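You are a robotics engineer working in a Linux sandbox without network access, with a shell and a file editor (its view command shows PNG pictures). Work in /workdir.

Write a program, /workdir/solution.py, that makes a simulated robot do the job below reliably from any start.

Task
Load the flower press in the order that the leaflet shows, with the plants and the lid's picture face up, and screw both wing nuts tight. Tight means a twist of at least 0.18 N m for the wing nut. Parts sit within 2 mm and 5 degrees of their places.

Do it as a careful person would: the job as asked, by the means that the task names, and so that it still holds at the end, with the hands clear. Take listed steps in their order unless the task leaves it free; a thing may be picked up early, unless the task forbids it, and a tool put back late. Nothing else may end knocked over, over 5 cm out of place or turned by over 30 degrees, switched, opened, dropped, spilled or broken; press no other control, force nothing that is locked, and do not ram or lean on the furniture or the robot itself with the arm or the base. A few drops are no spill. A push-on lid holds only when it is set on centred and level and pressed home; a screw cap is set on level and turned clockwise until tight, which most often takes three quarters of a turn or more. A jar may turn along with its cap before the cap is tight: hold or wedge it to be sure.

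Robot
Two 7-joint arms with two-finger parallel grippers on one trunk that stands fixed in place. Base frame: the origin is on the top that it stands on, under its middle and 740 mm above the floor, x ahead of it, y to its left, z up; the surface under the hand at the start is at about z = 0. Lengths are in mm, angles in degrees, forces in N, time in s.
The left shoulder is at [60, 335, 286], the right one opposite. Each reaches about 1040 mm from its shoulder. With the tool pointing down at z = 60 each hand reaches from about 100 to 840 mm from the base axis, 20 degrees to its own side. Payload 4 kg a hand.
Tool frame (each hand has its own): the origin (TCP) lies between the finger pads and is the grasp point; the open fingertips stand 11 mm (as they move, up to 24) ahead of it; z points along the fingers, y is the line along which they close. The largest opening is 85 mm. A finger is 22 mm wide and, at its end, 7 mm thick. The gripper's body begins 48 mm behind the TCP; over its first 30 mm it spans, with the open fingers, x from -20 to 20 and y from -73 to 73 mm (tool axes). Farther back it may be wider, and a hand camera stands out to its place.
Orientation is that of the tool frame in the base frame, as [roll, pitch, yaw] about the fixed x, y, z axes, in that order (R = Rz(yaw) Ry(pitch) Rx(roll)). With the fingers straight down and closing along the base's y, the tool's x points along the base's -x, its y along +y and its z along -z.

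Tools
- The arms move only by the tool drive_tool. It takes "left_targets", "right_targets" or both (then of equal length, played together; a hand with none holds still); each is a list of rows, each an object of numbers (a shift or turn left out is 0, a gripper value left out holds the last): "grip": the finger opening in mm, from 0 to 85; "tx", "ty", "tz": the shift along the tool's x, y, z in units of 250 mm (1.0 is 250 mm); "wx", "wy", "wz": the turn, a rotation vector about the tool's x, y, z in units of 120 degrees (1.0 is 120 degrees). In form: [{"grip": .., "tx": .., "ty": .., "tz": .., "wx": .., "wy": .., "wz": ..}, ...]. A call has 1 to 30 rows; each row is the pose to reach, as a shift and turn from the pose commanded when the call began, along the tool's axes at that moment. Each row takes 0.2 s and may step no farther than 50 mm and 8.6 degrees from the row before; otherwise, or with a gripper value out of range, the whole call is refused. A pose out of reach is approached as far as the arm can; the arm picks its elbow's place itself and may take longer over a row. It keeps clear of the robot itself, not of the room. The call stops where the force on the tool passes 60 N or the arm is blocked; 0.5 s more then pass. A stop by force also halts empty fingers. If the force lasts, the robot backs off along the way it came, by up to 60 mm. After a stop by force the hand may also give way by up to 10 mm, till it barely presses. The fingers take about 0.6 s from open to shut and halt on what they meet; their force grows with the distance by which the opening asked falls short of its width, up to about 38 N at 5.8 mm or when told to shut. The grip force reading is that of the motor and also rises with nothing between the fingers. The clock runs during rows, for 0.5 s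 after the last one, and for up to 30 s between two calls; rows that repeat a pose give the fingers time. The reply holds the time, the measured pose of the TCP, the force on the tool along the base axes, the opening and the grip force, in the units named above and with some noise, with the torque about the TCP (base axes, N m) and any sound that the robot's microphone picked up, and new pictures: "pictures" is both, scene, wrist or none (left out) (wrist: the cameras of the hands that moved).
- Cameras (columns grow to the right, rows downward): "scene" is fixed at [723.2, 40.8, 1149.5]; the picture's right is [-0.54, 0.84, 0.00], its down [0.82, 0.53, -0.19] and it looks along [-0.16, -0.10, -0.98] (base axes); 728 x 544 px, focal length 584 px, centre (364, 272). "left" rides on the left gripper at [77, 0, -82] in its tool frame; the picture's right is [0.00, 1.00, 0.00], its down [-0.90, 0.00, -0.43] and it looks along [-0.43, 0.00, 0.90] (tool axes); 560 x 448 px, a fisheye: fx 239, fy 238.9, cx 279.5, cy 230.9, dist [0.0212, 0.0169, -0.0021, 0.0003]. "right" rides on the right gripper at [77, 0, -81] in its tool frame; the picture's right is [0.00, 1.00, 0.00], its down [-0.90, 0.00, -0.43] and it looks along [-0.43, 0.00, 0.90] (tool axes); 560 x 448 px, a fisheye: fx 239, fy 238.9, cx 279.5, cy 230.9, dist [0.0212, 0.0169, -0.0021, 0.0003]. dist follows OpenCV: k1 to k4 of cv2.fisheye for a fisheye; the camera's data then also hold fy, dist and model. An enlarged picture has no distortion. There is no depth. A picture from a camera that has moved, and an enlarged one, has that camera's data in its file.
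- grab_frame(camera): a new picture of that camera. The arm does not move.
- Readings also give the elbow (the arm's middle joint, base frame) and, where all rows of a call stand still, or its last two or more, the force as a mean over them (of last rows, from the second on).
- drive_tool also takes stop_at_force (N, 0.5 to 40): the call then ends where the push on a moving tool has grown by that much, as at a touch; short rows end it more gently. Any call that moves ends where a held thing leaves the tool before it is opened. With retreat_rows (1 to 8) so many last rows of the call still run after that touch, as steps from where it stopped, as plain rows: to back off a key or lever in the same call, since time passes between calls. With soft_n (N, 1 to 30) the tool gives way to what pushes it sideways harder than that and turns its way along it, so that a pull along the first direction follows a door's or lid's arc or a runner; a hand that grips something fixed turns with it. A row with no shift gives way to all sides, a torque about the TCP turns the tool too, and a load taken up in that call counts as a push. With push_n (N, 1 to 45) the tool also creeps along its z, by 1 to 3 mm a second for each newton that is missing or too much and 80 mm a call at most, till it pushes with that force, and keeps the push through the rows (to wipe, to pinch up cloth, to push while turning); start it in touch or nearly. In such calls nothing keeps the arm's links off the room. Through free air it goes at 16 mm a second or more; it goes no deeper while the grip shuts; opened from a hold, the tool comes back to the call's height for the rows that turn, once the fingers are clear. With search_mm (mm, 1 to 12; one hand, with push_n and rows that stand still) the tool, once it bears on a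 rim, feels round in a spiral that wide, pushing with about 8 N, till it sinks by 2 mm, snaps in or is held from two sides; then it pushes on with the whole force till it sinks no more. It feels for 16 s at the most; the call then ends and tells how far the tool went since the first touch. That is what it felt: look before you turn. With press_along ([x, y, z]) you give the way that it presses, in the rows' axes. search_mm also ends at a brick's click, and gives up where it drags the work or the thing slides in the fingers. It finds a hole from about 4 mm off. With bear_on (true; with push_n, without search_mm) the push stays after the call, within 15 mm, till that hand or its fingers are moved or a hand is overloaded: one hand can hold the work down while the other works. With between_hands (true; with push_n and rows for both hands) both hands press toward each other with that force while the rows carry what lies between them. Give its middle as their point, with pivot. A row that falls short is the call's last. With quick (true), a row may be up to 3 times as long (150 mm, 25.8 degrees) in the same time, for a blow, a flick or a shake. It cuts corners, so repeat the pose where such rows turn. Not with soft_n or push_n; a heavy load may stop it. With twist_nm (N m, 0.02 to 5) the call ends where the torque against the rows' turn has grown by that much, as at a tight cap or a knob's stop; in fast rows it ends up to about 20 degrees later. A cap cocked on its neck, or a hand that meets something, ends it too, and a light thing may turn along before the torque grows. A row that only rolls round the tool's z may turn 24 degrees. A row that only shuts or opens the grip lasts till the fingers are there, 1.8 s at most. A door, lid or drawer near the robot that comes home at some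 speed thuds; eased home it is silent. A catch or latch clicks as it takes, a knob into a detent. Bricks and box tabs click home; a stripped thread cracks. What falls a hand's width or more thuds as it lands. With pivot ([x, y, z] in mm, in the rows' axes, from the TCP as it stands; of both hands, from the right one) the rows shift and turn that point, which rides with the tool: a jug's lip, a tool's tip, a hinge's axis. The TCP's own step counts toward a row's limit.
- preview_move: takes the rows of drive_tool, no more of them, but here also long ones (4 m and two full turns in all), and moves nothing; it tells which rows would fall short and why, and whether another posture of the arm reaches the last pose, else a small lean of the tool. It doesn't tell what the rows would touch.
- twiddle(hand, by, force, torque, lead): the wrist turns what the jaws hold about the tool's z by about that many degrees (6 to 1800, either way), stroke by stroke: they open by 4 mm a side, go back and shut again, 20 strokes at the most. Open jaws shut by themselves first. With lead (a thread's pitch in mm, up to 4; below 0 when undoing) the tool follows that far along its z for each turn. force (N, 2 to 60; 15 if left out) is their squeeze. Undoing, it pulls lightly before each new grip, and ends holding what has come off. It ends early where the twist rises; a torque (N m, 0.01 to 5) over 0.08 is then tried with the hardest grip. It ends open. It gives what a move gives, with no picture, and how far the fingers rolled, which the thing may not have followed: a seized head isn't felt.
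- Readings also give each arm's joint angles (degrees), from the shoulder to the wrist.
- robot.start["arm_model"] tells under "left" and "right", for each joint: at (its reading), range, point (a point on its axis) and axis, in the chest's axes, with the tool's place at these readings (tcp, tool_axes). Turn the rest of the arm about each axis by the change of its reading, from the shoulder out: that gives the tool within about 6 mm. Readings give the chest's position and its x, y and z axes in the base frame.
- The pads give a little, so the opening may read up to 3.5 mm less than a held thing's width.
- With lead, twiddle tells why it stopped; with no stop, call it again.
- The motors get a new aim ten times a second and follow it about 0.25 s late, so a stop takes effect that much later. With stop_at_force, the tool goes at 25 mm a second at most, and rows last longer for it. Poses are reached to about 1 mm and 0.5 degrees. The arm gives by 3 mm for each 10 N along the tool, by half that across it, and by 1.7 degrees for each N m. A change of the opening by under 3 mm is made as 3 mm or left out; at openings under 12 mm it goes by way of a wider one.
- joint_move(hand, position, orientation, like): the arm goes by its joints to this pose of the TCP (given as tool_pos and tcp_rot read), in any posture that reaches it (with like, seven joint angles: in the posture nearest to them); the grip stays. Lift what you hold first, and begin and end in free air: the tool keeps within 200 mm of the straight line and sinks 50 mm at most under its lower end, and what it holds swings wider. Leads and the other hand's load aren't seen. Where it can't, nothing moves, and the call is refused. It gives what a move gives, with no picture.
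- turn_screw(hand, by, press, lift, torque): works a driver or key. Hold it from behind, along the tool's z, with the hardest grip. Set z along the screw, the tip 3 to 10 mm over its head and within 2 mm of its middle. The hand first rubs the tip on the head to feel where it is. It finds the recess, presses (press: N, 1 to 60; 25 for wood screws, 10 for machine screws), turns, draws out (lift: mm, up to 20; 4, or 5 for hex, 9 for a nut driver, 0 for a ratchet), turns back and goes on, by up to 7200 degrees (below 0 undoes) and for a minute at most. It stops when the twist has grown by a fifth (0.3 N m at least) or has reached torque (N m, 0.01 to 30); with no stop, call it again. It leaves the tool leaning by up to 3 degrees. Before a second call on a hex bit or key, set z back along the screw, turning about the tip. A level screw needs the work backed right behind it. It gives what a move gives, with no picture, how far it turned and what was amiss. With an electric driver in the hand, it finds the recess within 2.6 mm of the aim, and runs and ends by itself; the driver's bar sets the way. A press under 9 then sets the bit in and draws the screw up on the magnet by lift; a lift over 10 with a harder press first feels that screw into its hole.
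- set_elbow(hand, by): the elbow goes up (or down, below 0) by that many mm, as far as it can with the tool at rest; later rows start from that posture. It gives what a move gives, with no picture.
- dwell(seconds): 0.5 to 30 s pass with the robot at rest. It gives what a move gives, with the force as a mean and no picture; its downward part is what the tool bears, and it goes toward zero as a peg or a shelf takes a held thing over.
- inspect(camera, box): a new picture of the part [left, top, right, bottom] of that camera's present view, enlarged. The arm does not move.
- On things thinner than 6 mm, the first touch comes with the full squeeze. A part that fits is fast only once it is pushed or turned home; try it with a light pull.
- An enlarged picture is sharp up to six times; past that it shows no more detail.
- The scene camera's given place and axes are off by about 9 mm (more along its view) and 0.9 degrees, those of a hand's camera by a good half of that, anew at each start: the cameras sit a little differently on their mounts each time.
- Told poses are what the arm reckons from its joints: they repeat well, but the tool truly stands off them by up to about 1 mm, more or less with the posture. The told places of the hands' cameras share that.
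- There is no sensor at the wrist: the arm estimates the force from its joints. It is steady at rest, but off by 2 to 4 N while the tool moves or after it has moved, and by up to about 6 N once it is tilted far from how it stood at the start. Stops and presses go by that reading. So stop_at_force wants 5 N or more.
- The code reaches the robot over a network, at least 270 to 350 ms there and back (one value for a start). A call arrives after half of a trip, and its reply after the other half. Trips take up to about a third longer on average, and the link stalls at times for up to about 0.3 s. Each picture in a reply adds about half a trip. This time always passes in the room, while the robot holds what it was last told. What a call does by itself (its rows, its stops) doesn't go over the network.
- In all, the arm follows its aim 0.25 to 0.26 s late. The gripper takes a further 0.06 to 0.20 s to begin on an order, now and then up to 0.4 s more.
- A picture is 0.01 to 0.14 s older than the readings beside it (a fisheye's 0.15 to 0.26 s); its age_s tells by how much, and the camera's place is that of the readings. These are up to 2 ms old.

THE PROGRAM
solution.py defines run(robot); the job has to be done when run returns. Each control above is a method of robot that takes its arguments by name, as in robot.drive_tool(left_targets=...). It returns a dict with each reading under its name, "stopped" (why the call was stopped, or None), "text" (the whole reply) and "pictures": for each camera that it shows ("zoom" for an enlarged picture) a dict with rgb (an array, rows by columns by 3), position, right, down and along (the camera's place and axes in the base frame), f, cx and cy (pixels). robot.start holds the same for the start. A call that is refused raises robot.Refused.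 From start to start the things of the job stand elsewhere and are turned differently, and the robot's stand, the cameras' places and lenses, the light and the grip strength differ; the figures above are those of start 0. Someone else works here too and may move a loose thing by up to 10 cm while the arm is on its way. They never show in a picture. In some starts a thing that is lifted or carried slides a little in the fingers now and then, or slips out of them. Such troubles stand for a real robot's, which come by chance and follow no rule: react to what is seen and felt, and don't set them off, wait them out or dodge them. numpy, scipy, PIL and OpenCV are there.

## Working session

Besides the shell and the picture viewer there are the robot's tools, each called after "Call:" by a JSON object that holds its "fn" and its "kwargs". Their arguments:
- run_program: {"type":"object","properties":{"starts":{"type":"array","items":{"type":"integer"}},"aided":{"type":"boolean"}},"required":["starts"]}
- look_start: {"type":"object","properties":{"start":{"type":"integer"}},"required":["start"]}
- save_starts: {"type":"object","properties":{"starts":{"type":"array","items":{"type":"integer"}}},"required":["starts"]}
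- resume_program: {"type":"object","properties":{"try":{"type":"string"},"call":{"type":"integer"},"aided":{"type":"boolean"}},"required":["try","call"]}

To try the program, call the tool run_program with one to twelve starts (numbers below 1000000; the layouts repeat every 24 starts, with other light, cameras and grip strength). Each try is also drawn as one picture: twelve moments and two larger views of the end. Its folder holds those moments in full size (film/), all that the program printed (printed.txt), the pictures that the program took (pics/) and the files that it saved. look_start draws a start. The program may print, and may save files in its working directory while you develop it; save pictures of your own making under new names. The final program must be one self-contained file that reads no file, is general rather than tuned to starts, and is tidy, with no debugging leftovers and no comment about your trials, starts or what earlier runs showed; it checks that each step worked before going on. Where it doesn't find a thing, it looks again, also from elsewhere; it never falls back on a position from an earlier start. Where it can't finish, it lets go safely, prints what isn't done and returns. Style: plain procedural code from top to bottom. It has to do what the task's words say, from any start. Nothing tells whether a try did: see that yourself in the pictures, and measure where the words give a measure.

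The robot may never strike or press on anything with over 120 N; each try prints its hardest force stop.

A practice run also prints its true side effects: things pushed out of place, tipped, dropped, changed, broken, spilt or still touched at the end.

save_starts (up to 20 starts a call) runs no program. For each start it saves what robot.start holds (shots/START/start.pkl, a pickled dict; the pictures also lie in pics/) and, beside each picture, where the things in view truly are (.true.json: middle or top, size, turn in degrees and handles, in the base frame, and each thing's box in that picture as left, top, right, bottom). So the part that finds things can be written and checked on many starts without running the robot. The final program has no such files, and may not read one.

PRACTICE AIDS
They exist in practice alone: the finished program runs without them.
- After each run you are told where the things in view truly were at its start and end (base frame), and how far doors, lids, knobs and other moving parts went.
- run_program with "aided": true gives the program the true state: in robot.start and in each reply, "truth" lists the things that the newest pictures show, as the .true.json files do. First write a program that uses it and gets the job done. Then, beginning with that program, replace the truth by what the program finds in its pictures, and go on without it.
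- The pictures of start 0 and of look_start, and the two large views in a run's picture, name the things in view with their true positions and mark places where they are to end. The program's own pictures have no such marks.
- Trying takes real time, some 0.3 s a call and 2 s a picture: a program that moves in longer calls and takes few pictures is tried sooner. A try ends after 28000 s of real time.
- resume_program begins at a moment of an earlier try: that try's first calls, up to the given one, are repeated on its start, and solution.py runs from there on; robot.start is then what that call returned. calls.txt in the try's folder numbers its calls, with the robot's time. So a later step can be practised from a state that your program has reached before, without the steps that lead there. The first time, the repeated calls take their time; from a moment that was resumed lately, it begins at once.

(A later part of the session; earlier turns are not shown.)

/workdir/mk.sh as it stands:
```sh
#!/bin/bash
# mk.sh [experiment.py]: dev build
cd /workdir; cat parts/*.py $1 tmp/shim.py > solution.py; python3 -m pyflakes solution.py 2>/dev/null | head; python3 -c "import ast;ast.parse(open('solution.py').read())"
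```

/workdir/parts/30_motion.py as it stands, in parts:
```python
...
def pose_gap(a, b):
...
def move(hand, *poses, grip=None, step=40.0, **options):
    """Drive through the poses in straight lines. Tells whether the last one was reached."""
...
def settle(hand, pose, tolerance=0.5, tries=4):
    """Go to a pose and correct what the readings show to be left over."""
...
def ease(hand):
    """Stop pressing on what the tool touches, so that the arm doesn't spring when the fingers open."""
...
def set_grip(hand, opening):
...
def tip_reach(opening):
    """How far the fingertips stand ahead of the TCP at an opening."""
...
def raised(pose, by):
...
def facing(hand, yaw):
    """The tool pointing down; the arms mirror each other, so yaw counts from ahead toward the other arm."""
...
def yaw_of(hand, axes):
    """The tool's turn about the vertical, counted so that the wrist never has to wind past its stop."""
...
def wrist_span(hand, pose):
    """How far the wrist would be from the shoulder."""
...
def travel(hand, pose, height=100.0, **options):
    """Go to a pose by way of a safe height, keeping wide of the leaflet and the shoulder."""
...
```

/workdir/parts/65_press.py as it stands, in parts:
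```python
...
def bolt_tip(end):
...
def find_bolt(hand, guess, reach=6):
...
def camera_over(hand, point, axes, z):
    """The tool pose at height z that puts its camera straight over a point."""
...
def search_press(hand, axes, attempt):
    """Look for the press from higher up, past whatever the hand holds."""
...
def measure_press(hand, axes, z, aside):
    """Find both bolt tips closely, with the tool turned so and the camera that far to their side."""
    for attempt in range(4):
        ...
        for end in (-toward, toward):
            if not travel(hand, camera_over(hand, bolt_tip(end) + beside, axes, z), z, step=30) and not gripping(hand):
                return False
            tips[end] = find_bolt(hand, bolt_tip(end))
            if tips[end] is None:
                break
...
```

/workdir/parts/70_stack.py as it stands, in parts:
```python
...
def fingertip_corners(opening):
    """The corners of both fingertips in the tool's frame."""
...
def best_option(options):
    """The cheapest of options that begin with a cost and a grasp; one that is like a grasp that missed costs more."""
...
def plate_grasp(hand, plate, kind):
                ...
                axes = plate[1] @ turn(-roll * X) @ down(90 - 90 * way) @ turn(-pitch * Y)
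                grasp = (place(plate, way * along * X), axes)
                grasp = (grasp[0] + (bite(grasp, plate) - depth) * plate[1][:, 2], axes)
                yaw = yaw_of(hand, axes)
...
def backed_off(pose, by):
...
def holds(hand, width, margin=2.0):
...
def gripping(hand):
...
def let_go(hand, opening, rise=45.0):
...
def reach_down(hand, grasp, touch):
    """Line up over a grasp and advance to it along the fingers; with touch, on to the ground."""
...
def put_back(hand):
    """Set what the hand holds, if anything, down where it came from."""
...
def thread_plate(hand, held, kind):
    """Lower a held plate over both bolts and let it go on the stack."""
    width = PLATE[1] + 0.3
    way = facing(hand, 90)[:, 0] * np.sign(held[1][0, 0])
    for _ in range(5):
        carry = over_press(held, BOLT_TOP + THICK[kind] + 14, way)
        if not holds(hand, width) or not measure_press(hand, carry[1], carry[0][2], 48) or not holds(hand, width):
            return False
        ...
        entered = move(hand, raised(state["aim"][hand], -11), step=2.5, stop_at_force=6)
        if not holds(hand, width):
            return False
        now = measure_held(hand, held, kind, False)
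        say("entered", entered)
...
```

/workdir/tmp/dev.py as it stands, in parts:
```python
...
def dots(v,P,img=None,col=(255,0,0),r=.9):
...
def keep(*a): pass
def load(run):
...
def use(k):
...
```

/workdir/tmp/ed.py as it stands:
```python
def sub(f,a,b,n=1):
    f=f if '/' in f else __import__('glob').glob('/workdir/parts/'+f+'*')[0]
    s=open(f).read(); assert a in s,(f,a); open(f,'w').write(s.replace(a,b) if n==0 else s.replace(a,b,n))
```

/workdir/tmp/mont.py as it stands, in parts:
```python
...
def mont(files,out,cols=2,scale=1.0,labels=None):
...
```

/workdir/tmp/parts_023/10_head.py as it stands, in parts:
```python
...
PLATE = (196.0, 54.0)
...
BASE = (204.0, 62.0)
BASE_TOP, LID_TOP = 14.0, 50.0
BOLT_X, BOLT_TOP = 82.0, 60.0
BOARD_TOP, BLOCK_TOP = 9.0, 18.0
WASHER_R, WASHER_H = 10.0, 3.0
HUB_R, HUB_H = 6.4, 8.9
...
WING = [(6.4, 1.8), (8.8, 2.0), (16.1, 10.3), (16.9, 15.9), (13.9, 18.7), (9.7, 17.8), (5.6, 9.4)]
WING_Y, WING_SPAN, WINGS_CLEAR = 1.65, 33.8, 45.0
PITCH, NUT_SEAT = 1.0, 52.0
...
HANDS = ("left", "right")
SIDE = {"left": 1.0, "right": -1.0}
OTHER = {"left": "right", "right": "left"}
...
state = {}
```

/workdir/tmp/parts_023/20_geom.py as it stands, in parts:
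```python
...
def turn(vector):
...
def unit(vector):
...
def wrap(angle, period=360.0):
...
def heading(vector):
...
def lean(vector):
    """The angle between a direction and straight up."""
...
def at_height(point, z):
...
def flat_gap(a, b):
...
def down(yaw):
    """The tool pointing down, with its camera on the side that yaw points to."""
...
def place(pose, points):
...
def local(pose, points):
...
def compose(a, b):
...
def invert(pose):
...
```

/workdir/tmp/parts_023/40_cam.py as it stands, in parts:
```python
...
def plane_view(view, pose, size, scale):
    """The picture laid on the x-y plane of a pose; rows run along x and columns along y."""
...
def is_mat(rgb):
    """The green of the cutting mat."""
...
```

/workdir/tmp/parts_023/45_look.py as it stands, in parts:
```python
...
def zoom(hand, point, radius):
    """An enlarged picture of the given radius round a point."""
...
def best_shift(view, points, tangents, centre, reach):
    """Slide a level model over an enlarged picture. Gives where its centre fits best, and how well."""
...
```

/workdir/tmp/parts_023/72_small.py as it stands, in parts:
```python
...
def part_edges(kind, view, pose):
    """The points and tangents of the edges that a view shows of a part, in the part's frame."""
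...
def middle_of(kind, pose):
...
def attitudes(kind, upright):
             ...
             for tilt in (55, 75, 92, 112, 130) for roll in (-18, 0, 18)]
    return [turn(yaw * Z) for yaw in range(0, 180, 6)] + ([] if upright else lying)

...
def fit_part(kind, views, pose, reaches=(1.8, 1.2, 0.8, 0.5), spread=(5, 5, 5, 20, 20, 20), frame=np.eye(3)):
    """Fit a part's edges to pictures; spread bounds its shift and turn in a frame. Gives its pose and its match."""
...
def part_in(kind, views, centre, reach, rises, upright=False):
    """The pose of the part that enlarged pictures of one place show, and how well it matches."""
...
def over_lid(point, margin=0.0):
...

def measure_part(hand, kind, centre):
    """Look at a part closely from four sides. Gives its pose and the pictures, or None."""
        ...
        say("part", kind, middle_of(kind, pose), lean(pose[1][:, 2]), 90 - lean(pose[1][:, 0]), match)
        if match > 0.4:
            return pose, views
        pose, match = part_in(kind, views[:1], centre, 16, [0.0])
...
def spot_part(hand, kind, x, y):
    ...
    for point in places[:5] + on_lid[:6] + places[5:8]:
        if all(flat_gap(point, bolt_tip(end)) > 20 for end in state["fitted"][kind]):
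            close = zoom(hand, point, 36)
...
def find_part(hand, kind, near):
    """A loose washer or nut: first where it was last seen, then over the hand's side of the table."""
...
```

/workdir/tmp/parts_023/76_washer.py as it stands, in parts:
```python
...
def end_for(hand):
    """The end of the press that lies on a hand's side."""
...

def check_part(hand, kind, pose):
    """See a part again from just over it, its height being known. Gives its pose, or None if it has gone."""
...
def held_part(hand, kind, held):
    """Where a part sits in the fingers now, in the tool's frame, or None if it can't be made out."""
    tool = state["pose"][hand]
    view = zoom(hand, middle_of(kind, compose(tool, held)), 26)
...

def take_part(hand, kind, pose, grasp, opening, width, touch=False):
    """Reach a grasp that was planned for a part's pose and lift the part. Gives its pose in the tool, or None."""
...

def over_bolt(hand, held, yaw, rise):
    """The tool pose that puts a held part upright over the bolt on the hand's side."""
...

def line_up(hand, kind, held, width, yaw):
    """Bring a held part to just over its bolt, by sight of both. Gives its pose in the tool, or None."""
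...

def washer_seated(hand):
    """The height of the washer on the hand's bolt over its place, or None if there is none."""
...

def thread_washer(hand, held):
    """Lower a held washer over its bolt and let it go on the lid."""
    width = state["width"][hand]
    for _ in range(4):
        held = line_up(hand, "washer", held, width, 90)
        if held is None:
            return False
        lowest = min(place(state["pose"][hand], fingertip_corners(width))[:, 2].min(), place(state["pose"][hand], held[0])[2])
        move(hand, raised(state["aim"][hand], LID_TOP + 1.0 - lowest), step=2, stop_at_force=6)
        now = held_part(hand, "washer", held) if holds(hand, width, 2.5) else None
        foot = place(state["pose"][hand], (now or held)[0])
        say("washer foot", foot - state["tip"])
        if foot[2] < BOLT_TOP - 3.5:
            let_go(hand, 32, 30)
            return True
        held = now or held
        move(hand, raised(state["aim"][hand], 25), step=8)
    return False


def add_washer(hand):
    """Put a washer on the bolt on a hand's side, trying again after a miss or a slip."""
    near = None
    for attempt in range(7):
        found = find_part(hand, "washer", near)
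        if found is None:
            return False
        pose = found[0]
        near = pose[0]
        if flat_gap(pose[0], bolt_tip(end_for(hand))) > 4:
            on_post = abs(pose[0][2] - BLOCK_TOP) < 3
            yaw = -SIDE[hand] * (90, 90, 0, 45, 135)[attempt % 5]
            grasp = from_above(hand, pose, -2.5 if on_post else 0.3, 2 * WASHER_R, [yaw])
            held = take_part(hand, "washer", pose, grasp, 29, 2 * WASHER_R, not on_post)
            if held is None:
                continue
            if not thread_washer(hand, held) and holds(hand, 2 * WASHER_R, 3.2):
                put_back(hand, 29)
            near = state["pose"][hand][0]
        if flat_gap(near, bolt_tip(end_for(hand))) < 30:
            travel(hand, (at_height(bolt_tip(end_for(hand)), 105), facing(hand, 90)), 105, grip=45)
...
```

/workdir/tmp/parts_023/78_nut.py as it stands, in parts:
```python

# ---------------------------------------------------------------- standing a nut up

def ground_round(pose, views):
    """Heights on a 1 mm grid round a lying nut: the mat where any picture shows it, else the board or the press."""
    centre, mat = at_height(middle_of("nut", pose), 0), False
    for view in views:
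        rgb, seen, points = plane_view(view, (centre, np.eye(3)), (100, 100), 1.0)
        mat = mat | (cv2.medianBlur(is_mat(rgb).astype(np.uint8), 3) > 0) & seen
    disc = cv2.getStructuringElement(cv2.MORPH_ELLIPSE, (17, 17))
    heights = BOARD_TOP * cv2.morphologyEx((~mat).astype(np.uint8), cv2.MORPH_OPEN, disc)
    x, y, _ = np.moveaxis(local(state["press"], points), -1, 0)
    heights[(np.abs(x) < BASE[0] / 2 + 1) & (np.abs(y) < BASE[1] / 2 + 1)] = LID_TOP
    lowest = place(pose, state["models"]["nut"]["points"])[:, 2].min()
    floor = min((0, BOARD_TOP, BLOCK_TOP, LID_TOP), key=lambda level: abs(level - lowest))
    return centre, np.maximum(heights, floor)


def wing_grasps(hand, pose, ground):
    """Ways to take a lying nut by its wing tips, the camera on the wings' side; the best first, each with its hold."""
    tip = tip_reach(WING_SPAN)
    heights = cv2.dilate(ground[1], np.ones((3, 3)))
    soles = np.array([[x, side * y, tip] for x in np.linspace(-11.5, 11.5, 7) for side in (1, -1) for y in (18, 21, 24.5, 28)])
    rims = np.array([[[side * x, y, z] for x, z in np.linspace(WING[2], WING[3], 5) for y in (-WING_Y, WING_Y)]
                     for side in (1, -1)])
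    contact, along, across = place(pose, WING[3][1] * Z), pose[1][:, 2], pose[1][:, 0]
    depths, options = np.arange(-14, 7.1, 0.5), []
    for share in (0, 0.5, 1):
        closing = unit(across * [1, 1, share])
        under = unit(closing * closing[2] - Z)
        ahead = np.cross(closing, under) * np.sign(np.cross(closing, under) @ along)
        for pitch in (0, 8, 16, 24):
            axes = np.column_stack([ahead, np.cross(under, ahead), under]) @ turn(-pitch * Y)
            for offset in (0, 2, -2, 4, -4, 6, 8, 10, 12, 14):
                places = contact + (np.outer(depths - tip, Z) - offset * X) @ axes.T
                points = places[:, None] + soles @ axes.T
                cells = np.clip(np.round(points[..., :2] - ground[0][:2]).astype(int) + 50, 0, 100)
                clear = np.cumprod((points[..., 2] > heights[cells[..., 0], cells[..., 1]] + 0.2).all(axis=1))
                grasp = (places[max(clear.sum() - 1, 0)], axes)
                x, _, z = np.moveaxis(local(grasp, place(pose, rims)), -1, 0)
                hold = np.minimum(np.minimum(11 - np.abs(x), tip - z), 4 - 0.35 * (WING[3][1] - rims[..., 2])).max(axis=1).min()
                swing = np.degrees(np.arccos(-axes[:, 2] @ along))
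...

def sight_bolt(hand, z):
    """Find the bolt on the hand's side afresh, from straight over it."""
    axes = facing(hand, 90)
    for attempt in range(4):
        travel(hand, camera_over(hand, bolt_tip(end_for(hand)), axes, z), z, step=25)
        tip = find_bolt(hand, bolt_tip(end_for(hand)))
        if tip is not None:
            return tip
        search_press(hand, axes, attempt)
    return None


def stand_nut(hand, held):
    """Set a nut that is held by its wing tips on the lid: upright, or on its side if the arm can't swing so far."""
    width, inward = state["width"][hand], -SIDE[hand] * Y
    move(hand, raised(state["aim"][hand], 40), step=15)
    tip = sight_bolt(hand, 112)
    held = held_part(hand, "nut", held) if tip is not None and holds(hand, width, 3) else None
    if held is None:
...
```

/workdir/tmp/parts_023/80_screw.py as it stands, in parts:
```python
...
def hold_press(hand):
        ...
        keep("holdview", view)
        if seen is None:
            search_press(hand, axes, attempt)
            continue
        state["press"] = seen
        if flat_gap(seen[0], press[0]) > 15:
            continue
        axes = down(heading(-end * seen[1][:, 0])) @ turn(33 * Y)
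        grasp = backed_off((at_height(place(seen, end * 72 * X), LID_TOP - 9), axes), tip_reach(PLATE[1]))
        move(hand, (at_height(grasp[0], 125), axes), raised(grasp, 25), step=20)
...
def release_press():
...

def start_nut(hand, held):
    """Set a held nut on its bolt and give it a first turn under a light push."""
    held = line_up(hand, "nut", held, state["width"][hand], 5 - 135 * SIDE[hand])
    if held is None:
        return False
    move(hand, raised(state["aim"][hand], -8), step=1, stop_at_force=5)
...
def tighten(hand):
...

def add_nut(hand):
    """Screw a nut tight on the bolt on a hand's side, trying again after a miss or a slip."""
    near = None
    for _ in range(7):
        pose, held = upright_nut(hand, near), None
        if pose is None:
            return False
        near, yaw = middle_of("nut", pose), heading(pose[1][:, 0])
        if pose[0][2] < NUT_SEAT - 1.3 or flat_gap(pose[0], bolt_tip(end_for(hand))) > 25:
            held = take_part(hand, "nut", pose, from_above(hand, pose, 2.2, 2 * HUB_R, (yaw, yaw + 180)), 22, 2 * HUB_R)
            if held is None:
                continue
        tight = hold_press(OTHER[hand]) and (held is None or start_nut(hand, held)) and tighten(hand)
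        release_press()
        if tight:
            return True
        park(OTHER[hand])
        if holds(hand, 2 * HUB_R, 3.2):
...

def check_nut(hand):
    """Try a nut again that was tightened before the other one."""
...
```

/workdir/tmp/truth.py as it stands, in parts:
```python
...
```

```bash
cd /workdir && cat > tmp/p2.py <<'E'
import sys; sys.path.insert(0,'tmp')
from ed import sub
sub('65','''            if not travel(hand, camera_over(hand, bolt_tip(end) + beside, axes, z), z, step=30) and not gripping(hand):
                return False
''','''            travel(hand, camera_over(hand, bolt_tip(end) + beside, axes, z), z, step=30)
            if not gripping(hand):
                return False
''')
sub('65','"""Find both bolt tips closely, with the tool turned so and the camera that far to their side."""',
 '"""Find both bolt tips past a held plate, with the tool turned so and the camera that far to their side."""')
sub('70','''                grasp = (place(plate, way * along * X), axes)
''','''                grasp = (place(plate, [way * along, -tip_reach(PLATE[1]) * axes[:, 2] @ plate[1][:, 1], 0]), axes)
''')
sub('70','''        if not holds(hand, width) or not measure_press(hand, carry[1], carry[0][2], 48) or not holds(hand, width):''',
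'''        if not gripping(hand) or not measure_press(hand, carry[1], carry[0][2], 48):''')
sub('70','''        if not holds(hand, width):
            return False
        now =''','''        if not gripping(hand):
            return False
        now =''')
sub('70','''    width = PLATE[1] + 0.3
    way =''','''    way =''')
# ---- finding parts
sub('72','''    return [turn(yaw * Z) for yaw in range(0, 180, 6)] + ([] if upright else lying)''',
'''    rolled = [turn(yaw * Z) @ turn(tilt * X) @ turn(roll * Z) for yaw in range(0, 360, 15)
              for tilt in (70, 92, 114) for roll in (-60, -38, 38, 60, 90)]
    steep = [turn(yaw * Z) @ turn(tilt * X) @ turn(roll * Z) for yaw in range(0, 360, 30)
             for tilt in (28, 155) for roll in range(0, 180, 20)]
    return [turn(yaw * Z) for yaw in range(0, 180, 6)] + ([] if upright else lying + rolled + steep)''')
sub('72','''def measure_part(hand, kind, centre):''','''def is_fitted(kind, point):
    return any(flat_gap(point, bolt_tip(end)) < 24 for end in state["fitted"][kind])


def measure_part(hand, kind, centre):''')
sub('72','''        if match > 0.4:
            return pose, views''','''        if match > 0.4:
            return None if is_fitted(kind, pose[0]) else (pose, views)''')
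sub('72','''        if all(flat_gap(point, bolt_tip(end)) > 20 for end in state["fitted"][kind]):''','''        if not is_fitted(kind, point):''')
open('parts/74_grasp.py','w').write('''

# ---------------------------------------------------------------- taking washers and nuts

def ground_round(kind, pose, views):
    """Heights on a 1 mm grid round a loose part: the mat where any picture shows it, else the board."""
    centre, mat = at_height(middle_of(kind, pose), 0), False
    for view in views:
        rgb, seen, _ = plane_view(view, (centre, np.eye(3)), (100, 100), 1.0)
        mat = mat | (cv2.medianBlur(is_mat(rgb).astype(np.uint8), 3) > 0) & seen
    disc = cv2.getStructuringElement(cv2.MORPH_ELLIPSE, (17, 17) if kind == "nut" else (25, 25))
    heights = BOARD_TOP * cv2.morphologyEx((~mat).astype(np.uint8), cv2.MORPH_OPEN, disc)
    lowest = place(pose, state["models"][kind]["points"])[:, 2].min()
    floor = min((0, BOARD_TOP, BLOCK_TOP, LID_TOP), key=lambda level: abs(level - lowest))
    return centre, cv2.dilate(np.maximum(heights, floor), np.ones((3, 3)))


def height_under(points, ground):
    """The height of the ground, or of the loaded press, under each point."""
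    cells = np.clip(np.round(points[..., :2] - ground[0][:2]).astype(int) + 50, 0, 100)
    x, y, _ = np.moveaxis(local(state["press"], points), -1, 0)
    off_bolt = np.hypot(np.abs(x) - BOLT_X, y)
    off_base = np.maximum(np.abs(x) - BASE[0] / 2, np.abs(y) - BASE[1] / 2)
    nut = (off_bolt < 19) & np.isin(np.sign(x), state["fitted"]["nut"])
    press = np.select([nut, off_bolt < 5, off_bolt < 11, off_base < -2, off_base < 1],
                      [NUT_SEAT + 20, BOLT_TOP, LID_TOP + WASHER_H, LID_TOP, BASE_TOP])
    return np.maximum(ground[1][cells[..., 0], cells[..., 1]], press)


def gripper_points(width):
    """Points under the fingers, their links, the body and the camera, as the hand shuts on a thing that wide."""
    half, tip = width / 2, tip_reach(width)
    fingers = [[x, side * (half + y), tip - z] for x in np.linspace(-11.5, 11.5, 7) for side in (1, -1)
               for y, z in ((1, 0), (4, 0), (7.5, 0), (11, 0), (15, 12), (19, 26))]
    links = [[x, y * (half + 40), tip - 34] for x in (-20, 0, 20) for y in np.linspace(-1, 1, 9)]
    body = [[x, y, -48] for x in (-20, 20) for y in (-73, -50, 50, 73)]
    camera = [[x, y, -60] for x in (60, 100) for y in (-22, 22)]
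    return np.array(fingers + links + body + camera)


def deepest(point, axes, width, ground, most):
    """The grasp with the fingertips as far past a point as the ground lets them go, and how far that is."""
    depths = np.arange(most - 22, most + 0.1, 0.5)
    places = point + np.outer(depths - tip_reach(width), axes[:, 2])
    points = places[:, None] + gripper_points(width) @ axes.T
    clear = np.cumprod((points[..., 2] > height_under(points, ground) + 0.2).all(axis=1)).sum()
    return (places[max(clear - 1, 0)], axes), depths[max(clear - 1, 0)]


def check_part(hand, kind, pose):
    """See a part again from just over it, its height being known. Gives its pose, or None if it has gone."""
    middle = middle_of(kind, pose)
    view = zoom(hand, middle, 30)
    points, tangents = part_edges(kind, view, pose)
    shift = best_shift(view, place(pose, points), tangents @ pose[1].T, middle, 7)[0] - middle
    seen, match = fit_part(kind, [view], (pose[0] + shift, pose[1]), (1.2, 0.8, 0.5), (3, 3, 0.1, 1, 1, 5))
    keep("check", view, seen, kind)
    say("check", kind, seen[0] - pose[0], match)
    return seen if match > 0.33 else None


def take_part(hand, kind, pose, grasp, width, touch, give=3.2):
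    """Reach a grasp that was planned for a part's pose and lift the part. Gives its pose in the tool, or None."""
    travel(hand, backed_off(grasp, 45), 105 if over_lid(pose[0], 130) else 78, grip=width + 8)
    move(hand, backed_off(grasp, 24), step=15)
    seen = check_part(hand, kind, pose)
    if seen is not None:
        grasp = (grasp[0] + at_height(middle_of(kind, seen) - middle_of(kind, pose), 0), grasp[1])
        reach_down(hand, grasp, touch)
        held = compose(invert(state["pose"][hand]), seen)
        say("reached", local(grasp, state["pose"][hand][0]))
        if pose_gap(grasp, state["pose"][hand])[0] < 9 and width - give < set_grip(hand, 0) < width + 2.5:
            state["taken from"] = state["aim"][hand]
            move(hand, raised(state["aim"][hand], 14), step=5)
            return held[0] - middle_of(kind, held) * Y, held[1]
        say("MISSED", state["width"][hand], width)
        set_grip(hand, width + 8)
    state["missed"].append(grasp)
    move(hand, backed_off(state["aim"][hand], 50), step=15)
    return None


def carry_in(hand):
    """Bring a held part from the hand's side of the table to the press, low so that it can't fall far."""
    gate = camera_over(hand, bolt_tip(end_for(hand)), facing(hand, 90), 66)
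    if SIDE[hand] * (state["aim"][hand][0][1] - gate[0][1]) > 0:
        travel(hand, gate, 66, step=30)


def held_part(hand, kind, held):
    """Where a part sits in the fingers now, in the tool's frame, or None if it can't be made out."""
    if not gripping(hand):
        return None
'''+open('parts/76_washer.py').read().split('''or None if it can't be made out."""
''')[1].split('def take_part')[0].rstrip()+'\n')
s=open('parts/76_washer.py').read()
head=s[:s.index('def check_part')]
seated=s[s.index('def washer_seated'):s.index('def thread_washer')]
over=s[s.index('def over_bolt'):s.index('def line_up')]
open('parts/76_washer.py','w').write('\n'+head+'''def sight_bolt(hand, z):
    """Find the bolt on the hand's side afresh, from straight over it. Tells whether it was found."""
    end, axes, laden = end_for(hand), facing(hand, 90), gripping(hand)
    for attempt in range(4):
        travel(hand, camera_over(hand, bolt_tip(end), axes, z), z, step=25)
        if laden and not gripping(hand):
            break
        tip = find_bolt(hand, bolt_tip(end), 14)
        if tip is not None:
            state["press"] = (state["press"][0] + tip - bolt_tip(end), state["press"][1])
            return True
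        if state["holding"]:
            break
        search_press(hand, axes, attempt)
    return False


'''+over+'''def line_up(hand, kind, held, yaw):
    """Bring a held part to just over its bolt, by sight of both. Gives its pose in the tool, or None."""
    state["tip"] = bolt_tip(end_for(hand))
    travel(hand, over_bolt(hand, held, yaw, 27), 100, step=25)
    held = held_part(hand, kind, held)
    tip = None if held is None else find_bolt(hand, state["tip"], 4)
    if tip is None:
        return None
    state["tip"] = tip
    move(hand, over_bolt(hand, held, yaw, 8), step=10)
    settle(hand, over_bolt(hand, held, yaw, 3), 0.45)
    return held if gripping(hand) else None


'''+seated+'''def thread_washer(hand, held):
    """Lower a held washer over its bolt and let it go on the lid."""
    carry_in(hand)
    for _ in range(4):
        if not gripping(hand) or not sight_bolt(hand, 100):
            return False
        lined = line_up(hand, "washer", held, 90)
        if lined is None:
            continue
        lowest = place(state["pose"][hand], np.vstack([fingertip_corners(2 * WASHER_R), lined[0]]))[:, 2].min()
        move(hand, raised(state["aim"][hand], LID_TOP + 1.0 - lowest), step=2, stop_at_force=6)
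        held = held_part(hand, "washer", lined) or lined
        foot = place(state["pose"][hand], held[0])
        say("washer foot", foot - state["tip"])
        if foot[2] < BOLT_TOP - 3.5:
            let_go(hand, 32, 30)
            return True
        move(hand, raised(state["aim"][hand], 25), step=8)
    return False


def washer_grasp(hand, pose, ground):
    """The best way to take a washer across, down its axis, and whether the fingers go on to the ground."""
    axis, on_post = pose[1][:, 2], abs(pose[0][2] - BLOCK_TOP) < 2.5
    tilt = turn(unit(np.cross(Z, axis)) * lean(axis)) if lean(axis) > 6 else np.eye(3)
    options = []
    for yaw, offset in product(range(-90, 170, 15), (0, -6, 6)):
        axes = tilt @ facing(hand, yaw)
        grasp, depth = deepest(pose[0] - offset * axes[:, 0], axes, 2 * WASHER_R, ground, -0.5)
        cost = min(-depth, 3) - depth / 10 + 5 * abs(axes[2, 1]) + abs(offset) / 12 + abs(yaw - 90) / 300
        options.append((cost, backed_off(grasp, -3 * on_post), not on_post))
    return best_option(options)


def add_washer(hand):
    """Put a washer on the bolt on a hand's side, trying again after a miss or a slip."""
    near = None
    for _ in range(10):
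        found = find_part(hand, "washer", near)
        if found is None:
            return False
        pose, views = found
        near = pose[0]
        if flat_gap(pose[0], bolt_tip(end_for(hand))) > 4:
            grasp, touch = washer_grasp(hand, pose, ground_round("washer", pose, views))
            held = take_part(hand, "washer", pose, grasp, 2 * WASHER_R, touch)
            if held is None:
                continue
            if not thread_washer(hand, held):
                put_back(hand)
            near = state["pose"][hand][0]
        if flat_gap(near, bolt_tip(end_for(hand))) < 30:
            travel(hand, (at_height(bolt_tip(end_for(hand)), 105), facing(hand, 90)), 105, grip=45)
            if washer_seated(hand) is not None:
                return True
    return False
''')
open('parts/78_nut.py','w').write('''

# ---------------------------------------------------------------- standing a nut up

def wing_grasp(hand, pose, ground):
    """The best way to take a lying nut by its wing tips, the camera on the wings' side; or None."""
    rims = np.array([[[side * x, y, z] for x, z in np.linspace(WING[2], WING[3], 5) for y in (-WING_Y, WING_Y)]
                     for side in (1, -1)])
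    contact, along, across = place(pose, WING[3][1] * Z), pose[1][:, 2], pose[1][:, 0]
    options = []
    for share, pitch, offset in product((0, 0.5, 1), (0, 8, 16, 24), range(-4, 15, 2)):
        closing = unit(across * [1, 1, share])
        under = unit(closing * closing[2] - Z)
        ahead = np.cross(closing, under) * np.sign(np.cross(closing, under) @ along)
        axes = np.column_stack([ahead, np.cross(under, ahead), under]) @ turn(-pitch * Y)
        grasp, depth = deepest(contact - offset * axes[:, 0], axes, WING_SPAN, ground, 7)
        x, _, z = np.moveaxis(local(grasp, place(pose, rims)), -1, 0)
        cover = np.minimum(11 - np.abs(x), tip_reach(WING_SPAN) - z)
        hold = np.minimum(cover, 4 - 0.35 * (WING[3][1] - rims[..., 2])).max(axis=1).min()
        swing = np.degrees(np.arccos(-axes[:, 2] @ along))
        below = -local(pose, place(grasp, fingertip_corners(WING_SPAN)))[:, 2].min()
        skew = np.degrees(np.arccos(min(closing @ across, 1)))
        cost = -hold + 0.05 * max(swing - 75, 0) + 0.06 * max(swing - 92, 0) + 0.3 * max(below + 1.5, 0)
        if hold > 1.6 and swing < 118 and skew < 25 and wrist_span(hand, grasp) > 260:
            options.append((cost + 0.03 * skew + 0.02 * abs(offset), grasp, WING_SPAN - 0.5, depth < 7))
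    return best_option(options)


def pinch_grasp(hand, pose, ground):
    """The best way to take a nut from above however it lies, with its width between the fingers."""
    cloud, centre = place(pose, state["models"]["nut"]["points"]), place(pose, 6 * Z)
    options = []
    for yaw, pitch, offset in product(range(-110, 170, 10), (0, -14, 14, -28, 28), (0, -6, 6)):
        axes = facing(hand, yaw) @ turn(pitch * Y)
        x, y, _ = local((centre, axes), cloud).T
        y = y[np.abs(x + offset) < 12.5]
        width, square = np.ptp(y), np.abs(axes[:, 1] @ pose[1]).max()
        grasp, depth = deepest(centre + axes @ [-offset, y.min() + width / 2, 0], axes, width, ground, 4)
        cost = -depth + 15 * (1 - square) + width / 10 + abs(pitch) / 14 + abs(offset) / 6 + abs(yaw - 45) / 200
        if wrist_span(hand, grasp) > 260:
            options.append((cost, grasp, width, depth < 4))
    return best_option(options)


def set_on_lid(hand, held, axes, spot):
    """Set a held nut down at a spot on the lid with the tool turned so. Gives where its middle is, or None."""
    width = state["width"][hand]
    solid = np.vstack([place(held, state["models"]["nut"]["points"]), fingertip_corners(width)]) @ axes.T
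    goal = (at_height(spot - axes @ place(held, 4 * Z), LID_TOP - solid[:, 2].min()), axes)
    say("stand", lean(axes @ held[1][:, 2]), goal[0], (axes @ held[0])[2] - solid[:, 2].min())
    if not move(hand, (at_height(goal[0], 108), axes), raised(goal, 6), step=12) or not gripping(hand):
        return None
    move(hand, raised(goal, -2.5), step=1.5, stop_at_force=5)
    ease(hand)
    centre = middle_of("nut", compose(state["pose"][hand], held))
    say("stood", state["pose"][hand][0] - goal[0])
    set_grip(hand, width + 12)
    high = raised(state["aim"][hand], 50)
    move(hand, raised(state["aim"][hand], 10), high, (high[0], facing(hand, 90)), step=15)
    return centre


def bring_nut(hand, held, by_wings):
    """Put a held nut on the lid beside its bolt, stood up if it is held by its wing tips. Gives its place, or None."""
    carry_in(hand)
    if not gripping(hand) or not sight_bolt(hand, 108):
        return None
    axes, inward = facing(hand, 90), -end_for(hand) * state["press"][1][:, 0]
    if not by_wings:
        return set_on_lid(hand, held, axes, bolt_tip(end_for(hand)) + 42 * inward)
    held, inward = held_part(hand, "nut", held), -SIDE[hand] * Y
    if held is None:
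        return None
    axis = axes @ held[1][:, 2]
    axes = turn(unit(np.cross(axis, Z)) * lean(axis)) @ axes
    axes = turn((heading(inward) - heading(axes[:, 2])) * Z) @ axes
    axes = turn(np.cross(Z, inward) * max(lean(-axes[:, 2]) - 86, 0)) @ axes
    return set_on_lid(hand, held, axes, bolt_tip(end_for(hand)) + 33 * inward)


def on_bolt(hand, pose):
    """Whether a nut sits on the bolt on the hand's side."""
    return lean(pose[1][:, 2]) < 12 and pose[0][2] > NUT_SEAT - 1.3 and flat_gap(pose[0], bolt_tip(end_for(hand))) < 12


def upright_nut(hand, near):
    """Get a nut to stand upright on the lid beside the hand's bolt, unless it is on it. Gives its pose, or None."""
    found, misses = None, 0
    for _ in range(14):
        found = found or find_part(hand, "nut", near)
        if found is None:
            return None
        pose, views = found
        beside = over_lid(pose[0], -3) and 26 < flat_gap(pose[0], bolt_tip(end_for(hand))) < 54
        if on_bolt(hand, pose) or (beside and lean(pose[1][:, 2]) < 12):
            return pose
        near, ground = middle_of("nut", pose), ground_round("nut", pose, views)
        wings = wing_grasp(hand, pose, ground) if misses % 3 < 2 and lean(pose[1][:, 2]) > 55 else None
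        plan = wings or pinch_grasp(hand, pose, ground)
        if plan is None:
            return None
        keep("ground", ground, pose, plan)
        say("wings" if wings else "pinch", plan[1:], lean(-plan[0][1][:, 2]), yaw_of(hand, plan[0][1]), local(plan[0], place(pose, WING[3][1] * Z)))
        held = take_part(hand, "nut", pose, *plan, give=3.2 if wings else plan[1] - 6)
        misses = misses + 1 if held is None else 0
        if held is not None:
            near = bring_nut(hand, held, wings is not None)
        if near is None:
            put_back(hand)
            near = state["pose"][hand][0]
        found = measure_part(hand, "nut", near) if held is None or over_lid(near) else None
    return None
''')
sub('80','''        if seen is None:
            search_press(hand, axes, attempt)
            continue
        state["press"] = seen
        if flat_gap(seen[0], press[0]) > 15:
            continue
        axes = down(heading(-end * seen[1][:, 0])) @ turn(33 * Y)
        grasp = backed_off((at_height(place(seen, end * 72 * X), LID_TOP - 9), axes), tip_reach(PLATE[1]))''',
'''        if seen is None or flat_gap(seen[0], press[0]) > 22:
            search_press(hand, axes, attempt)
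            continue
        # This view shows the long sides well and the ends badly, so the place along the press is kept.
        press = state["press"] = (place(seen, local(seen, press[0]) * X), seen[1])
        axes = down(heading(-end * press[1][:, 0])) @ turn(38 * Y)
        grasp = backed_off((at_height(place(press, end * 72 * X), LID_TOP - 9), axes), tip_reach(PLATE[1]))''')
sub('80','''def start_nut(hand, held):
    """Set a held nut on its bolt and give it a first turn under a light push."""
    held = line_up(hand, "nut", held, state["width"][hand], 5 - 135 * SIDE[hand])
    if held is None:
        return False''','''def start_nut(hand, pose):
    """Take a standing nut by its hub, set it on its bolt and give it a first turn under a light push."""
    if not sight_bolt(hand, 105):
        return False
    yaw = wrap(yaw_of(hand, down(heading(pose[1][:, 0]))) + 40, 180) - 40
    grasp = (pose[0] + (2.2 + tip_reach(2 * HUB_R)) * Z, facing(hand, yaw))
    held = take_part(hand, "nut", pose, grasp, 2 * HUB_R, False)
    if held is None or not travel(hand, (at_height(bolt_tip(end_for(hand)), 105), grasp[1]), step=15):
        return False
    held = line_up(hand, "nut", held, 5 - 135 * SIDE[hand])
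    if held is None:
        return False''')
s=open('parts/80_screw.py').read()
a=s.index('def add_nut'); b=s.index('def check_nut')
s=s[:a]+'''def add_nut(hand):
    """Screw a nut tight on the bolt on a hand's side, trying again after a miss or a slip."""
    near = None
    for _ in range(7):
        pose = upright_nut(hand, near)
        if pose is None:
            return False
        tight = hold_press(OTHER[hand]) and (on_bolt(hand, pose) or start_nut(hand, pose)) and tighten(hand)
        put_back(hand)
        release_press()
        if tight:
            return True
        near = pose[0]
    return False


'''+s[b:]
open('parts/80_screw.py','w').write(s)
E
python3 tmp/p2.py; ./mk.sh; sed -n 1,12p parts/76_washer.py; tail -32 parts/74_grasp.py
```

```text
# ---------------------------------------------------------------- putting washers and nuts on the bolts

def end_for(hand):
    """The end of the press that lies on a hand's side."""
    return int(SIDE[hand] * np.sign(state["press"][1][1, 0]))


def sight_bolt(hand, z):
    """Find the bolt on the hand's side afresh, from straight over it. Tells whether it was found."""
    end, axes, laden = end_for(hand), facing(hand, 90), gripping(hand)
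    move(hand, backed_off(state["aim"][hand], 50), step=15)
    return None


def carry_in(hand):
    """Bring a held part from the hand's side of the table to the press, low so that it can't fall far."""
    gate = camera_over(hand, bolt_tip(end_for(hand)), facing(hand, 90), 66)
    if SIDE[hand] * (state["aim"][hand][0][1] - gate[0][1]) > 0:
        travel(hand, gate, 66, step=30)


def held_part(hand, kind, held):
    """Where a part sits in the fingers now, in the tool's frame, or None if it can't be made out."""
    if not gripping(hand):
        return None
    tool = state["pose"][hand]
    view = zoom(hand, middle_of(kind, compose(tool, held)), 26)
    hinge = middle_of(kind, held)
    reaches = (1.6, 1.0, 0.6, 0.4)
    best, most = fit_part(kind, [view], compose(tool, held), reaches, (1, 1, 0.1, 0.5, 0.5, 8), tool[1])
    say("  firm", most)
    for count, (x, z, pitch) in enumerate(product((0, -3, 3), (0, 3), (0, -14, 14))):
        if count == 1 and most > 0.5:
            break
        guess = compose((hinge + [x, 0, z], turn(pitch * Y)), (held[0] - hinge, held[1]))
        pose, match = fit_part(kind, [view], compose(tool, guess), reaches, (3, 1, 1.5, 4, 15, 8), tool[1])
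        if match > most + 0.03:
            best, most = pose, match
    keep("inhand", view, best, kind)
    now = compose(invert(tool), best)
    say("inhand", kind, now[0], now[0] - held[0], turn_of(now[1] @ held[1].T), most)
    return now if most > 0.33 else None
```

```bash
cd /workdir && cat > tmp/p3.py <<'E'
import sys; sys.path.insert(0,'tmp')
from ed import sub
sub('78','''        near, ground = middle_of("nut", pose), ground_round("nut", pose, views)
''','''        ground = ground_round("nut", pose, views)
''')
sub('78','''        if held is not None:
            near = bring_nut(hand, held, wings is not None)
        if near is None:
            put_back(hand)
            near = state["pose"][hand][0]
        found = measure_part(hand, "nut", near) if held is None or over_lid(near) else None
''','''        centre = middle_of("nut", pose) if held is None else bring_nut(hand, held, wings is not None)
        put_back(hand)
        near = state["pose"][hand][0] if centre is None else centre
        found = None if centre is None else measure_part(hand, "nut", centre)
''')
E
python3 tmp/p3.py; cat > tmp/t9.py <<'E'
from dev import *
import time
ims=[];lab=[]
for run,num,hand,refit in [(5,552,'right',1),(12,520,'right',0),(12,544,'right',0),(14,595,'right',0),(14,608,'right',0),(16,452,'left',0),(16,465,'left',0),(16,398,'left',0),(0,404,'left',0),(15,380,'left',0)]:
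    K=load('023_start%d'%run)
    T=[t for t in things(run) if 'base' in t['name']][0]
    state.update(press=(np.array([*T['centre'][:2],14.]),turn(T['yaw']*Z)),fitted={'nut':[],'washer':[]},missed=[])
    k=[k for k in K if k[0]=='part' and k[1]==num][0]
    vs,p,kind=use(k)
    if refit:
        t=time.time(); p,m=part_in('nut',vs,middle_of('nut',p),9,np.arange(-10.5,10.6,1.5)); print('refit',m,time.time()-t,lean(p[1][:,2]),90-lean(p[1][:,0]))
        t=time.time(); print(part_in('nut',vs[:1],middle_of('nut',p),12,[0.])[1],time.time()-t)
    t=time.time(); g=ground_round('nut',p,vs); w=wing_grasp(hand,p,g); t1=time.time(); q=pinch_grasp(hand,p,g)
    def d(plan):
        if plan is None: return None
        G=plan[0]
        return 'w%.1f touch %d tilt %.0f yaw %.0f swing %.0f tipz %.1f y.nut %s c %s'%(plan[1],plan[2],lean(-G[1][:,2]),yaw_of(hand,G[1]),np.degrees(np.arccos(-G[1][:,2]@p[1][:,2])),place(G,fingertip_corners(plan[1]))[:,2].min(),G[1][:,1]@p[1],local(G,place(p,15.9*Z)))
    print(run,num,'lean %.0f'%lean(p[1][:,2]),'%.1fs %.1fs'%(t1-t,time.time()-t1),'\n   W',d(w),'\n   P',d(q))
    im=dots(vs[0],place(p,part_edges('nut',vs[0],p)[0]))
    for plan,c in ((w,(0,255,255)),(q,(255,255,0))):
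        if plan: 
            P=gripper_points(plan[1])[:84]; im=dots(vs[0],place(plan[0],P[P[:,2]>tip_reach(plan[1])-1]),im,c,2)
    ims.append(im); lab.append(f'{run} {num}')
mont(ims,'tmp/m.png',5,0.5,lab)
E
python3 tmp/t9.py
```

```text
refit 0.599167063832283 9.90364694595337 97.70812079110686 42.934946541360596
0.6070476174354553 1.9811797142028809
5 552 lean 98 0.1s 0.2s 
   W None 
   P w20.6 touch 0 tilt 0 yaw 80 swing 98 tipz 9.9 y.nut [0.09 0.1  0.99] c [ 0.09  6.32 21.68]
12 520 lean 114 0.1s 0.2s 
   W w33.3 touch 1 tilt 8 yaw 78 swing 106 tipz 0.4 y.nut [-1.  0. -0.] c [ 4.   0.  22.4] 
   P w33.7 touch 0 tilt 0 yaw 80 swing 114 tipz 2.5 y.nut [-1.    0.01  0.02] c [ 9.05  0.01 23.41]
12 544 lean 115 0.1s 0.2s 
   W w33.3 touch 1 tilt 8 yaw 90 swing 107 tipz 50.3 y.nut [-1.  0. -0.] c [ 4.   0.  22.4] 
   P w33.7 touch 0 tilt 0 yaw 90 swing 115 tipz 52.6 y.nut [-1.    0.01 -0.  ] c [ 9.   -0.   23.55]
14 595 lean 114 0.1s 0.2s 
   W None 
   P w31.2 touch 0 tilt 0 yaw 90 swing 114 tipz 3.5 y.nut [ 0.85 -0.21 -0.48] c [-1.67 -1.02 23.69]
14 608 lean 90 0.1s 0.2s 
   W None 
   P w17.8 touch 0 tilt 0 yaw -40 swing 90 tipz 2.1 y.nut [-0.1  -0.02  0.99] c [-4.98  7.56 20.49]
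16 452 lean 90 0.1s 0.2s 
   W None 
   P w23.0 touch 0 tilt 0 yaw 90 swing 90 tipz 2.2 y.nut [-0.25  0.06 -0.97] c [ 8.52 -5.5  20.3 ]
16 465 lean 113 0.1s 0.2s 
   W None 
   P w24.1 touch 0 tilt 0 yaw 90 swing 113 tipz 3.4 y.nut [-0.3  -0.38 -0.87] c [ 8.86 -4.96 24.07]
16 398 lean 114 0.1s 0.2s 
   W w33.3 touch 1 tilt 8 yaw 64 swing 106 tipz 9.3 y.nut [-1.  0. -0.] c [ 2.   0.  21.9] 
   P w33.7 touch 0 tilt 0 yaw 60 swing 114 tipz 12.2 y.nut [-1.    0.03  0.06] c [ 9.    0.03 23.48]
0 404 lean 90 0.1s 0.2s 
   W w33.3 touch 1 tilt 0 yaw 121 swing 90 tipz 9.6 y.nut [-0.97  0.26  0.  ] c [ 0.   0.  17.9] 
   P w18.9 touch 0 tilt 0 yaw 30 swing 90 tipz 11.1 y.nut [ 0.01 -0.01  1.  ] c [-0.16  6.58 20.33]
15 380 lean 0 0.1s 0.2s 
   W w33.3 touch 0 tilt 0 yaw 94 swing 0 tipz 17.4 y.nut [-1.  0. -0.] c [-0.   0.  16.4] 
   P w12.8 touch 0 tilt 0 yaw 10 swing 0 tipz 10.6 y.nut [-0.1  -0.99  0.  ] c [ 0.    0.03 10.64]
```

View /workdir/tmp/m.png

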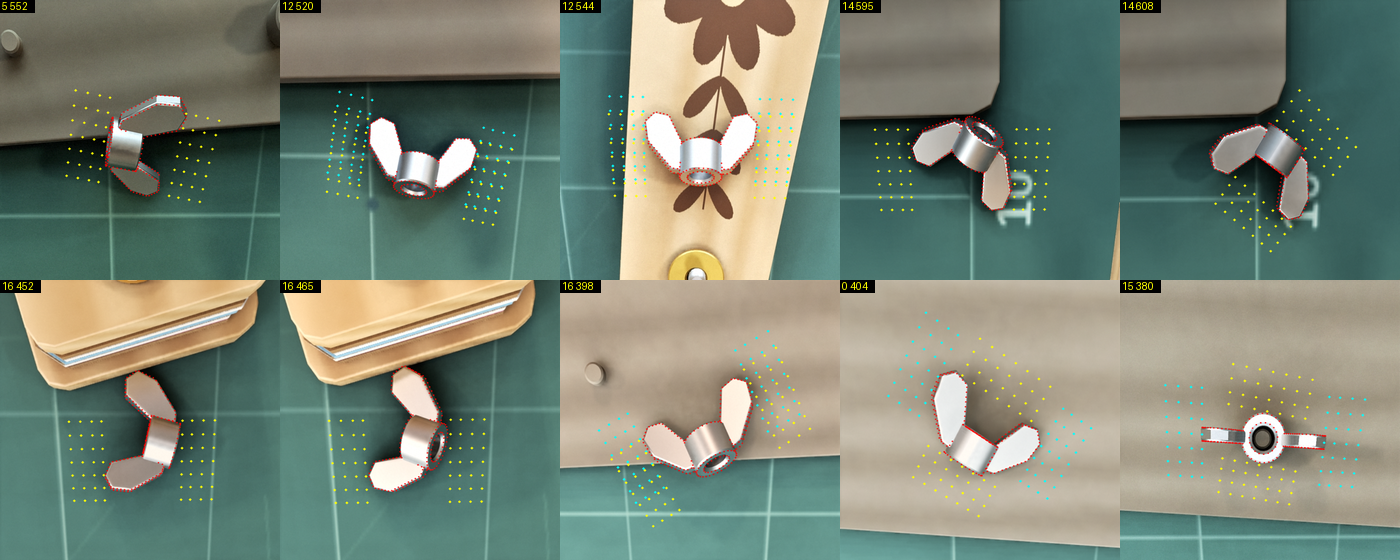

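```bash
cd /workdir && cat > tmp/p4.py <<'E'
import sys; sys.path.insert(0,'tmp')
from ed import sub
sub('78','axes, width, ground, 4)','axes, width, ground, 7)')
sub('78','options.append((cost, grasp, width, depth < 4))','options.append((cost, grasp, width))')
sub('78','cost = -depth + 15','cost = -min(depth, 5) + 15')
sub('78','0.06 * max(swing - 92, 0)','0.1 * max(swing - 92, 0)')
sub('78','grasp, WING_SPAN - 0.5, depth < 7))','grasp, WING_SPAN - 0.5))')
sub('78','grasp, depth = deepest(contact - offset * axes[:, 0], axes, WING_SPAN, ground, 7)','grasp, _ = deepest(contact - offset * axes[:, 0], axes, WING_SPAN, ground, 7)')
sub('78','*plan, give=3.2 if wings else plan[1] - 6)','*plan, touch=True, give=3.2 if wings else plan[1] - 6)')
sub('78','"""The best way to take a lying nut by its wing tips, the camera on the wings\' side; or None."""','"""The best way to take a lying nut by its wing tips, the camera on the wings\' side, and its width; or None."""')
sub('78','"""The best way to take a nut from above however it lies, with its width between the fingers."""','"""The best way to take a nut from above however it lies, and its width between the fingers."""')
E
python3 tmp/p4.py; sed -i "s/return 'w%.1f touch %d/return 'w%.1f/; s/%(plan\[1\],plan\[2\],/%(plan[1],/; s/(5,552,'right',1)/(5,552,'right',0)/" tmp/t9.py; python3 tmp/t9.py | grep -A2 -E '^(12|16 398|14)' 
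cat > tmp/e7.py <<'E'

# ---- experiment: drop things on purpose, no running down
DROP = {"plate": 0.28, "washer": 0.5, "nut": 0.5}
_D = {"budget": None, "order": {}, "count": {}, "rng": None, "kind": "plate"}
class _Dropper:
    def __init__(s, r): s._r = r; s.start = r.start; s.Refused = r.Refused
    def __getattr__(s, name): return getattr(s._r, name)
    def drive_tool(s, **kw):
        hand = [h for h in HANDS if h + '_targets' in kw][0]
        rows = kw[hand + '_targets']
        for r in rows:
            if 'grip' in r: _D['order'][hand] = r['grip']
        if _D['budget'] is not None and hand == _D['hand'] and gripping(hand) and len(kw) == 1 and 'grip' not in rows[0]:
            P = np.array([[0, 0, 0]] + [[r.get(k, 0) * 250 for k in ('tx', 'ty', 'tz')] for r in rows])
            d = np.cumsum(np.linalg.norm(np.diff(P, axis=0), axis=1))
            if d[-1] > _D['budget']:
                k = int(np.argmax(d > _D['budget'])); _D['budget'] = None
                w = min(state['width'][hand] + 14, 85)
                rows = rows[:k] + [dict(r, grip=w) for r in (rows[k:k + 2])]
                s._r.drive_tool(**{hand + '_targets': rows})
                r = dict(s._r.drive_tool(**{hand + '_targets': [{'grip': _D['order'][hand]}] * 2}))
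                r['stopped'] = 'the held thing left the tool'
                say('DROP', _D['kind'], r[hand + '_tool_pos'])
                return r
            _D['budget'] -= d[-1]
        return s._r.drive_tool(**kw)
def _arm(hand, kind, span):
    key = (kind, len(state['stack']), hand if kind != 'plate' else '')
    _D['budget'] = None
    if _D['rng'].random() < DROP[kind] and _D['count'].get(key, 0) < 2:
        _D['count'][key] = _D['count'].get(key, 0) + 1
        _D.update(budget=_D['rng'].uniform(15, span), hand=hand, kind=kind)
_pick_plate, _take_part, _begin, _hold = pick_plate, take_part, begin, hold_press
def pick_plate(hand, *a):
    _D['budget'] = None
    r = _pick_plate(hand, *a)
    if r is not None: _arm(hand, 'plate', 620)
    return r
def take_part(hand, kind, pose, *a, **k):
    _D['budget'] = None
    r = _take_part(hand, kind, pose, *a, **k)
    if r is not None: _arm(hand, kind, 70 + 1.3 * flat_gap(pose[0], bolt_tip(end_for(hand))))
    return r
def begin(robot):
    _D['rng'] = np.random.default_rng(int(robot.start['left_tool_pos'][0] * 10 + robot.start['right_tool_pos'][0] * 1000))
    _begin(_Dropper(robot))
def tighten(hand):
    return nut_on_bolt(hand) is not None
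def check_nut(hand):
    return True
E
./mk.sh tmp/e7.py
```

```text
12 520 lean 114 0.1s 0.2s 
   W w33.3 tilt 24 yaw 78 swing 90 tipz 0.6 y.nut [-1.  0. -0.] c [10.  -0.  21.9] 
   P w33.7 tilt 0 yaw 80 swing 114 tipz 0.5 y.nut [-1.    0.01  0.02] c [ 9.05  0.01 21.41]
12 544 lean 115 0.1s 0.2s 
   W w33.3 tilt 16 yaw 90 swing 99 tipz 50.4 y.nut [-1.  0. -0.] c [ 4.   0.  23.4] 
   P w33.7 tilt 0 yaw 90 swing 115 tipz 50.6 y.nut [-1.    0.01 -0.  ] c [ 9.   -0.   21.55]
14 595 lean 114 0.1s 0.2s 
   W None 
   P w31.2 tilt 0 yaw 90 swing 114 tipz 0.5 y.nut [ 0.85 -0.21 -0.48] c [-1.67 -1.02 20.69]
14 608 lean 90 0.1s 0.2s 
   W None 
   P w17.8 tilt 0 yaw -40 swing 90 tipz 0.6 y.nut [-0.1  -0.02  0.99] c [-4.98  7.56 18.99]
--
16 398 lean 114 0.1s 0.2s 
   W w33.3 tilt 24 yaw 64 swing 90 tipz 9.4 y.nut [-1.  0. -0.] c [ 8.   0.  21.9] 
   P w33.7 tilt 0 yaw 60 swing 114 tipz 9.2 y.nut [-1.    0.03  0.06] c [ 9.    0.03 20.48]
```

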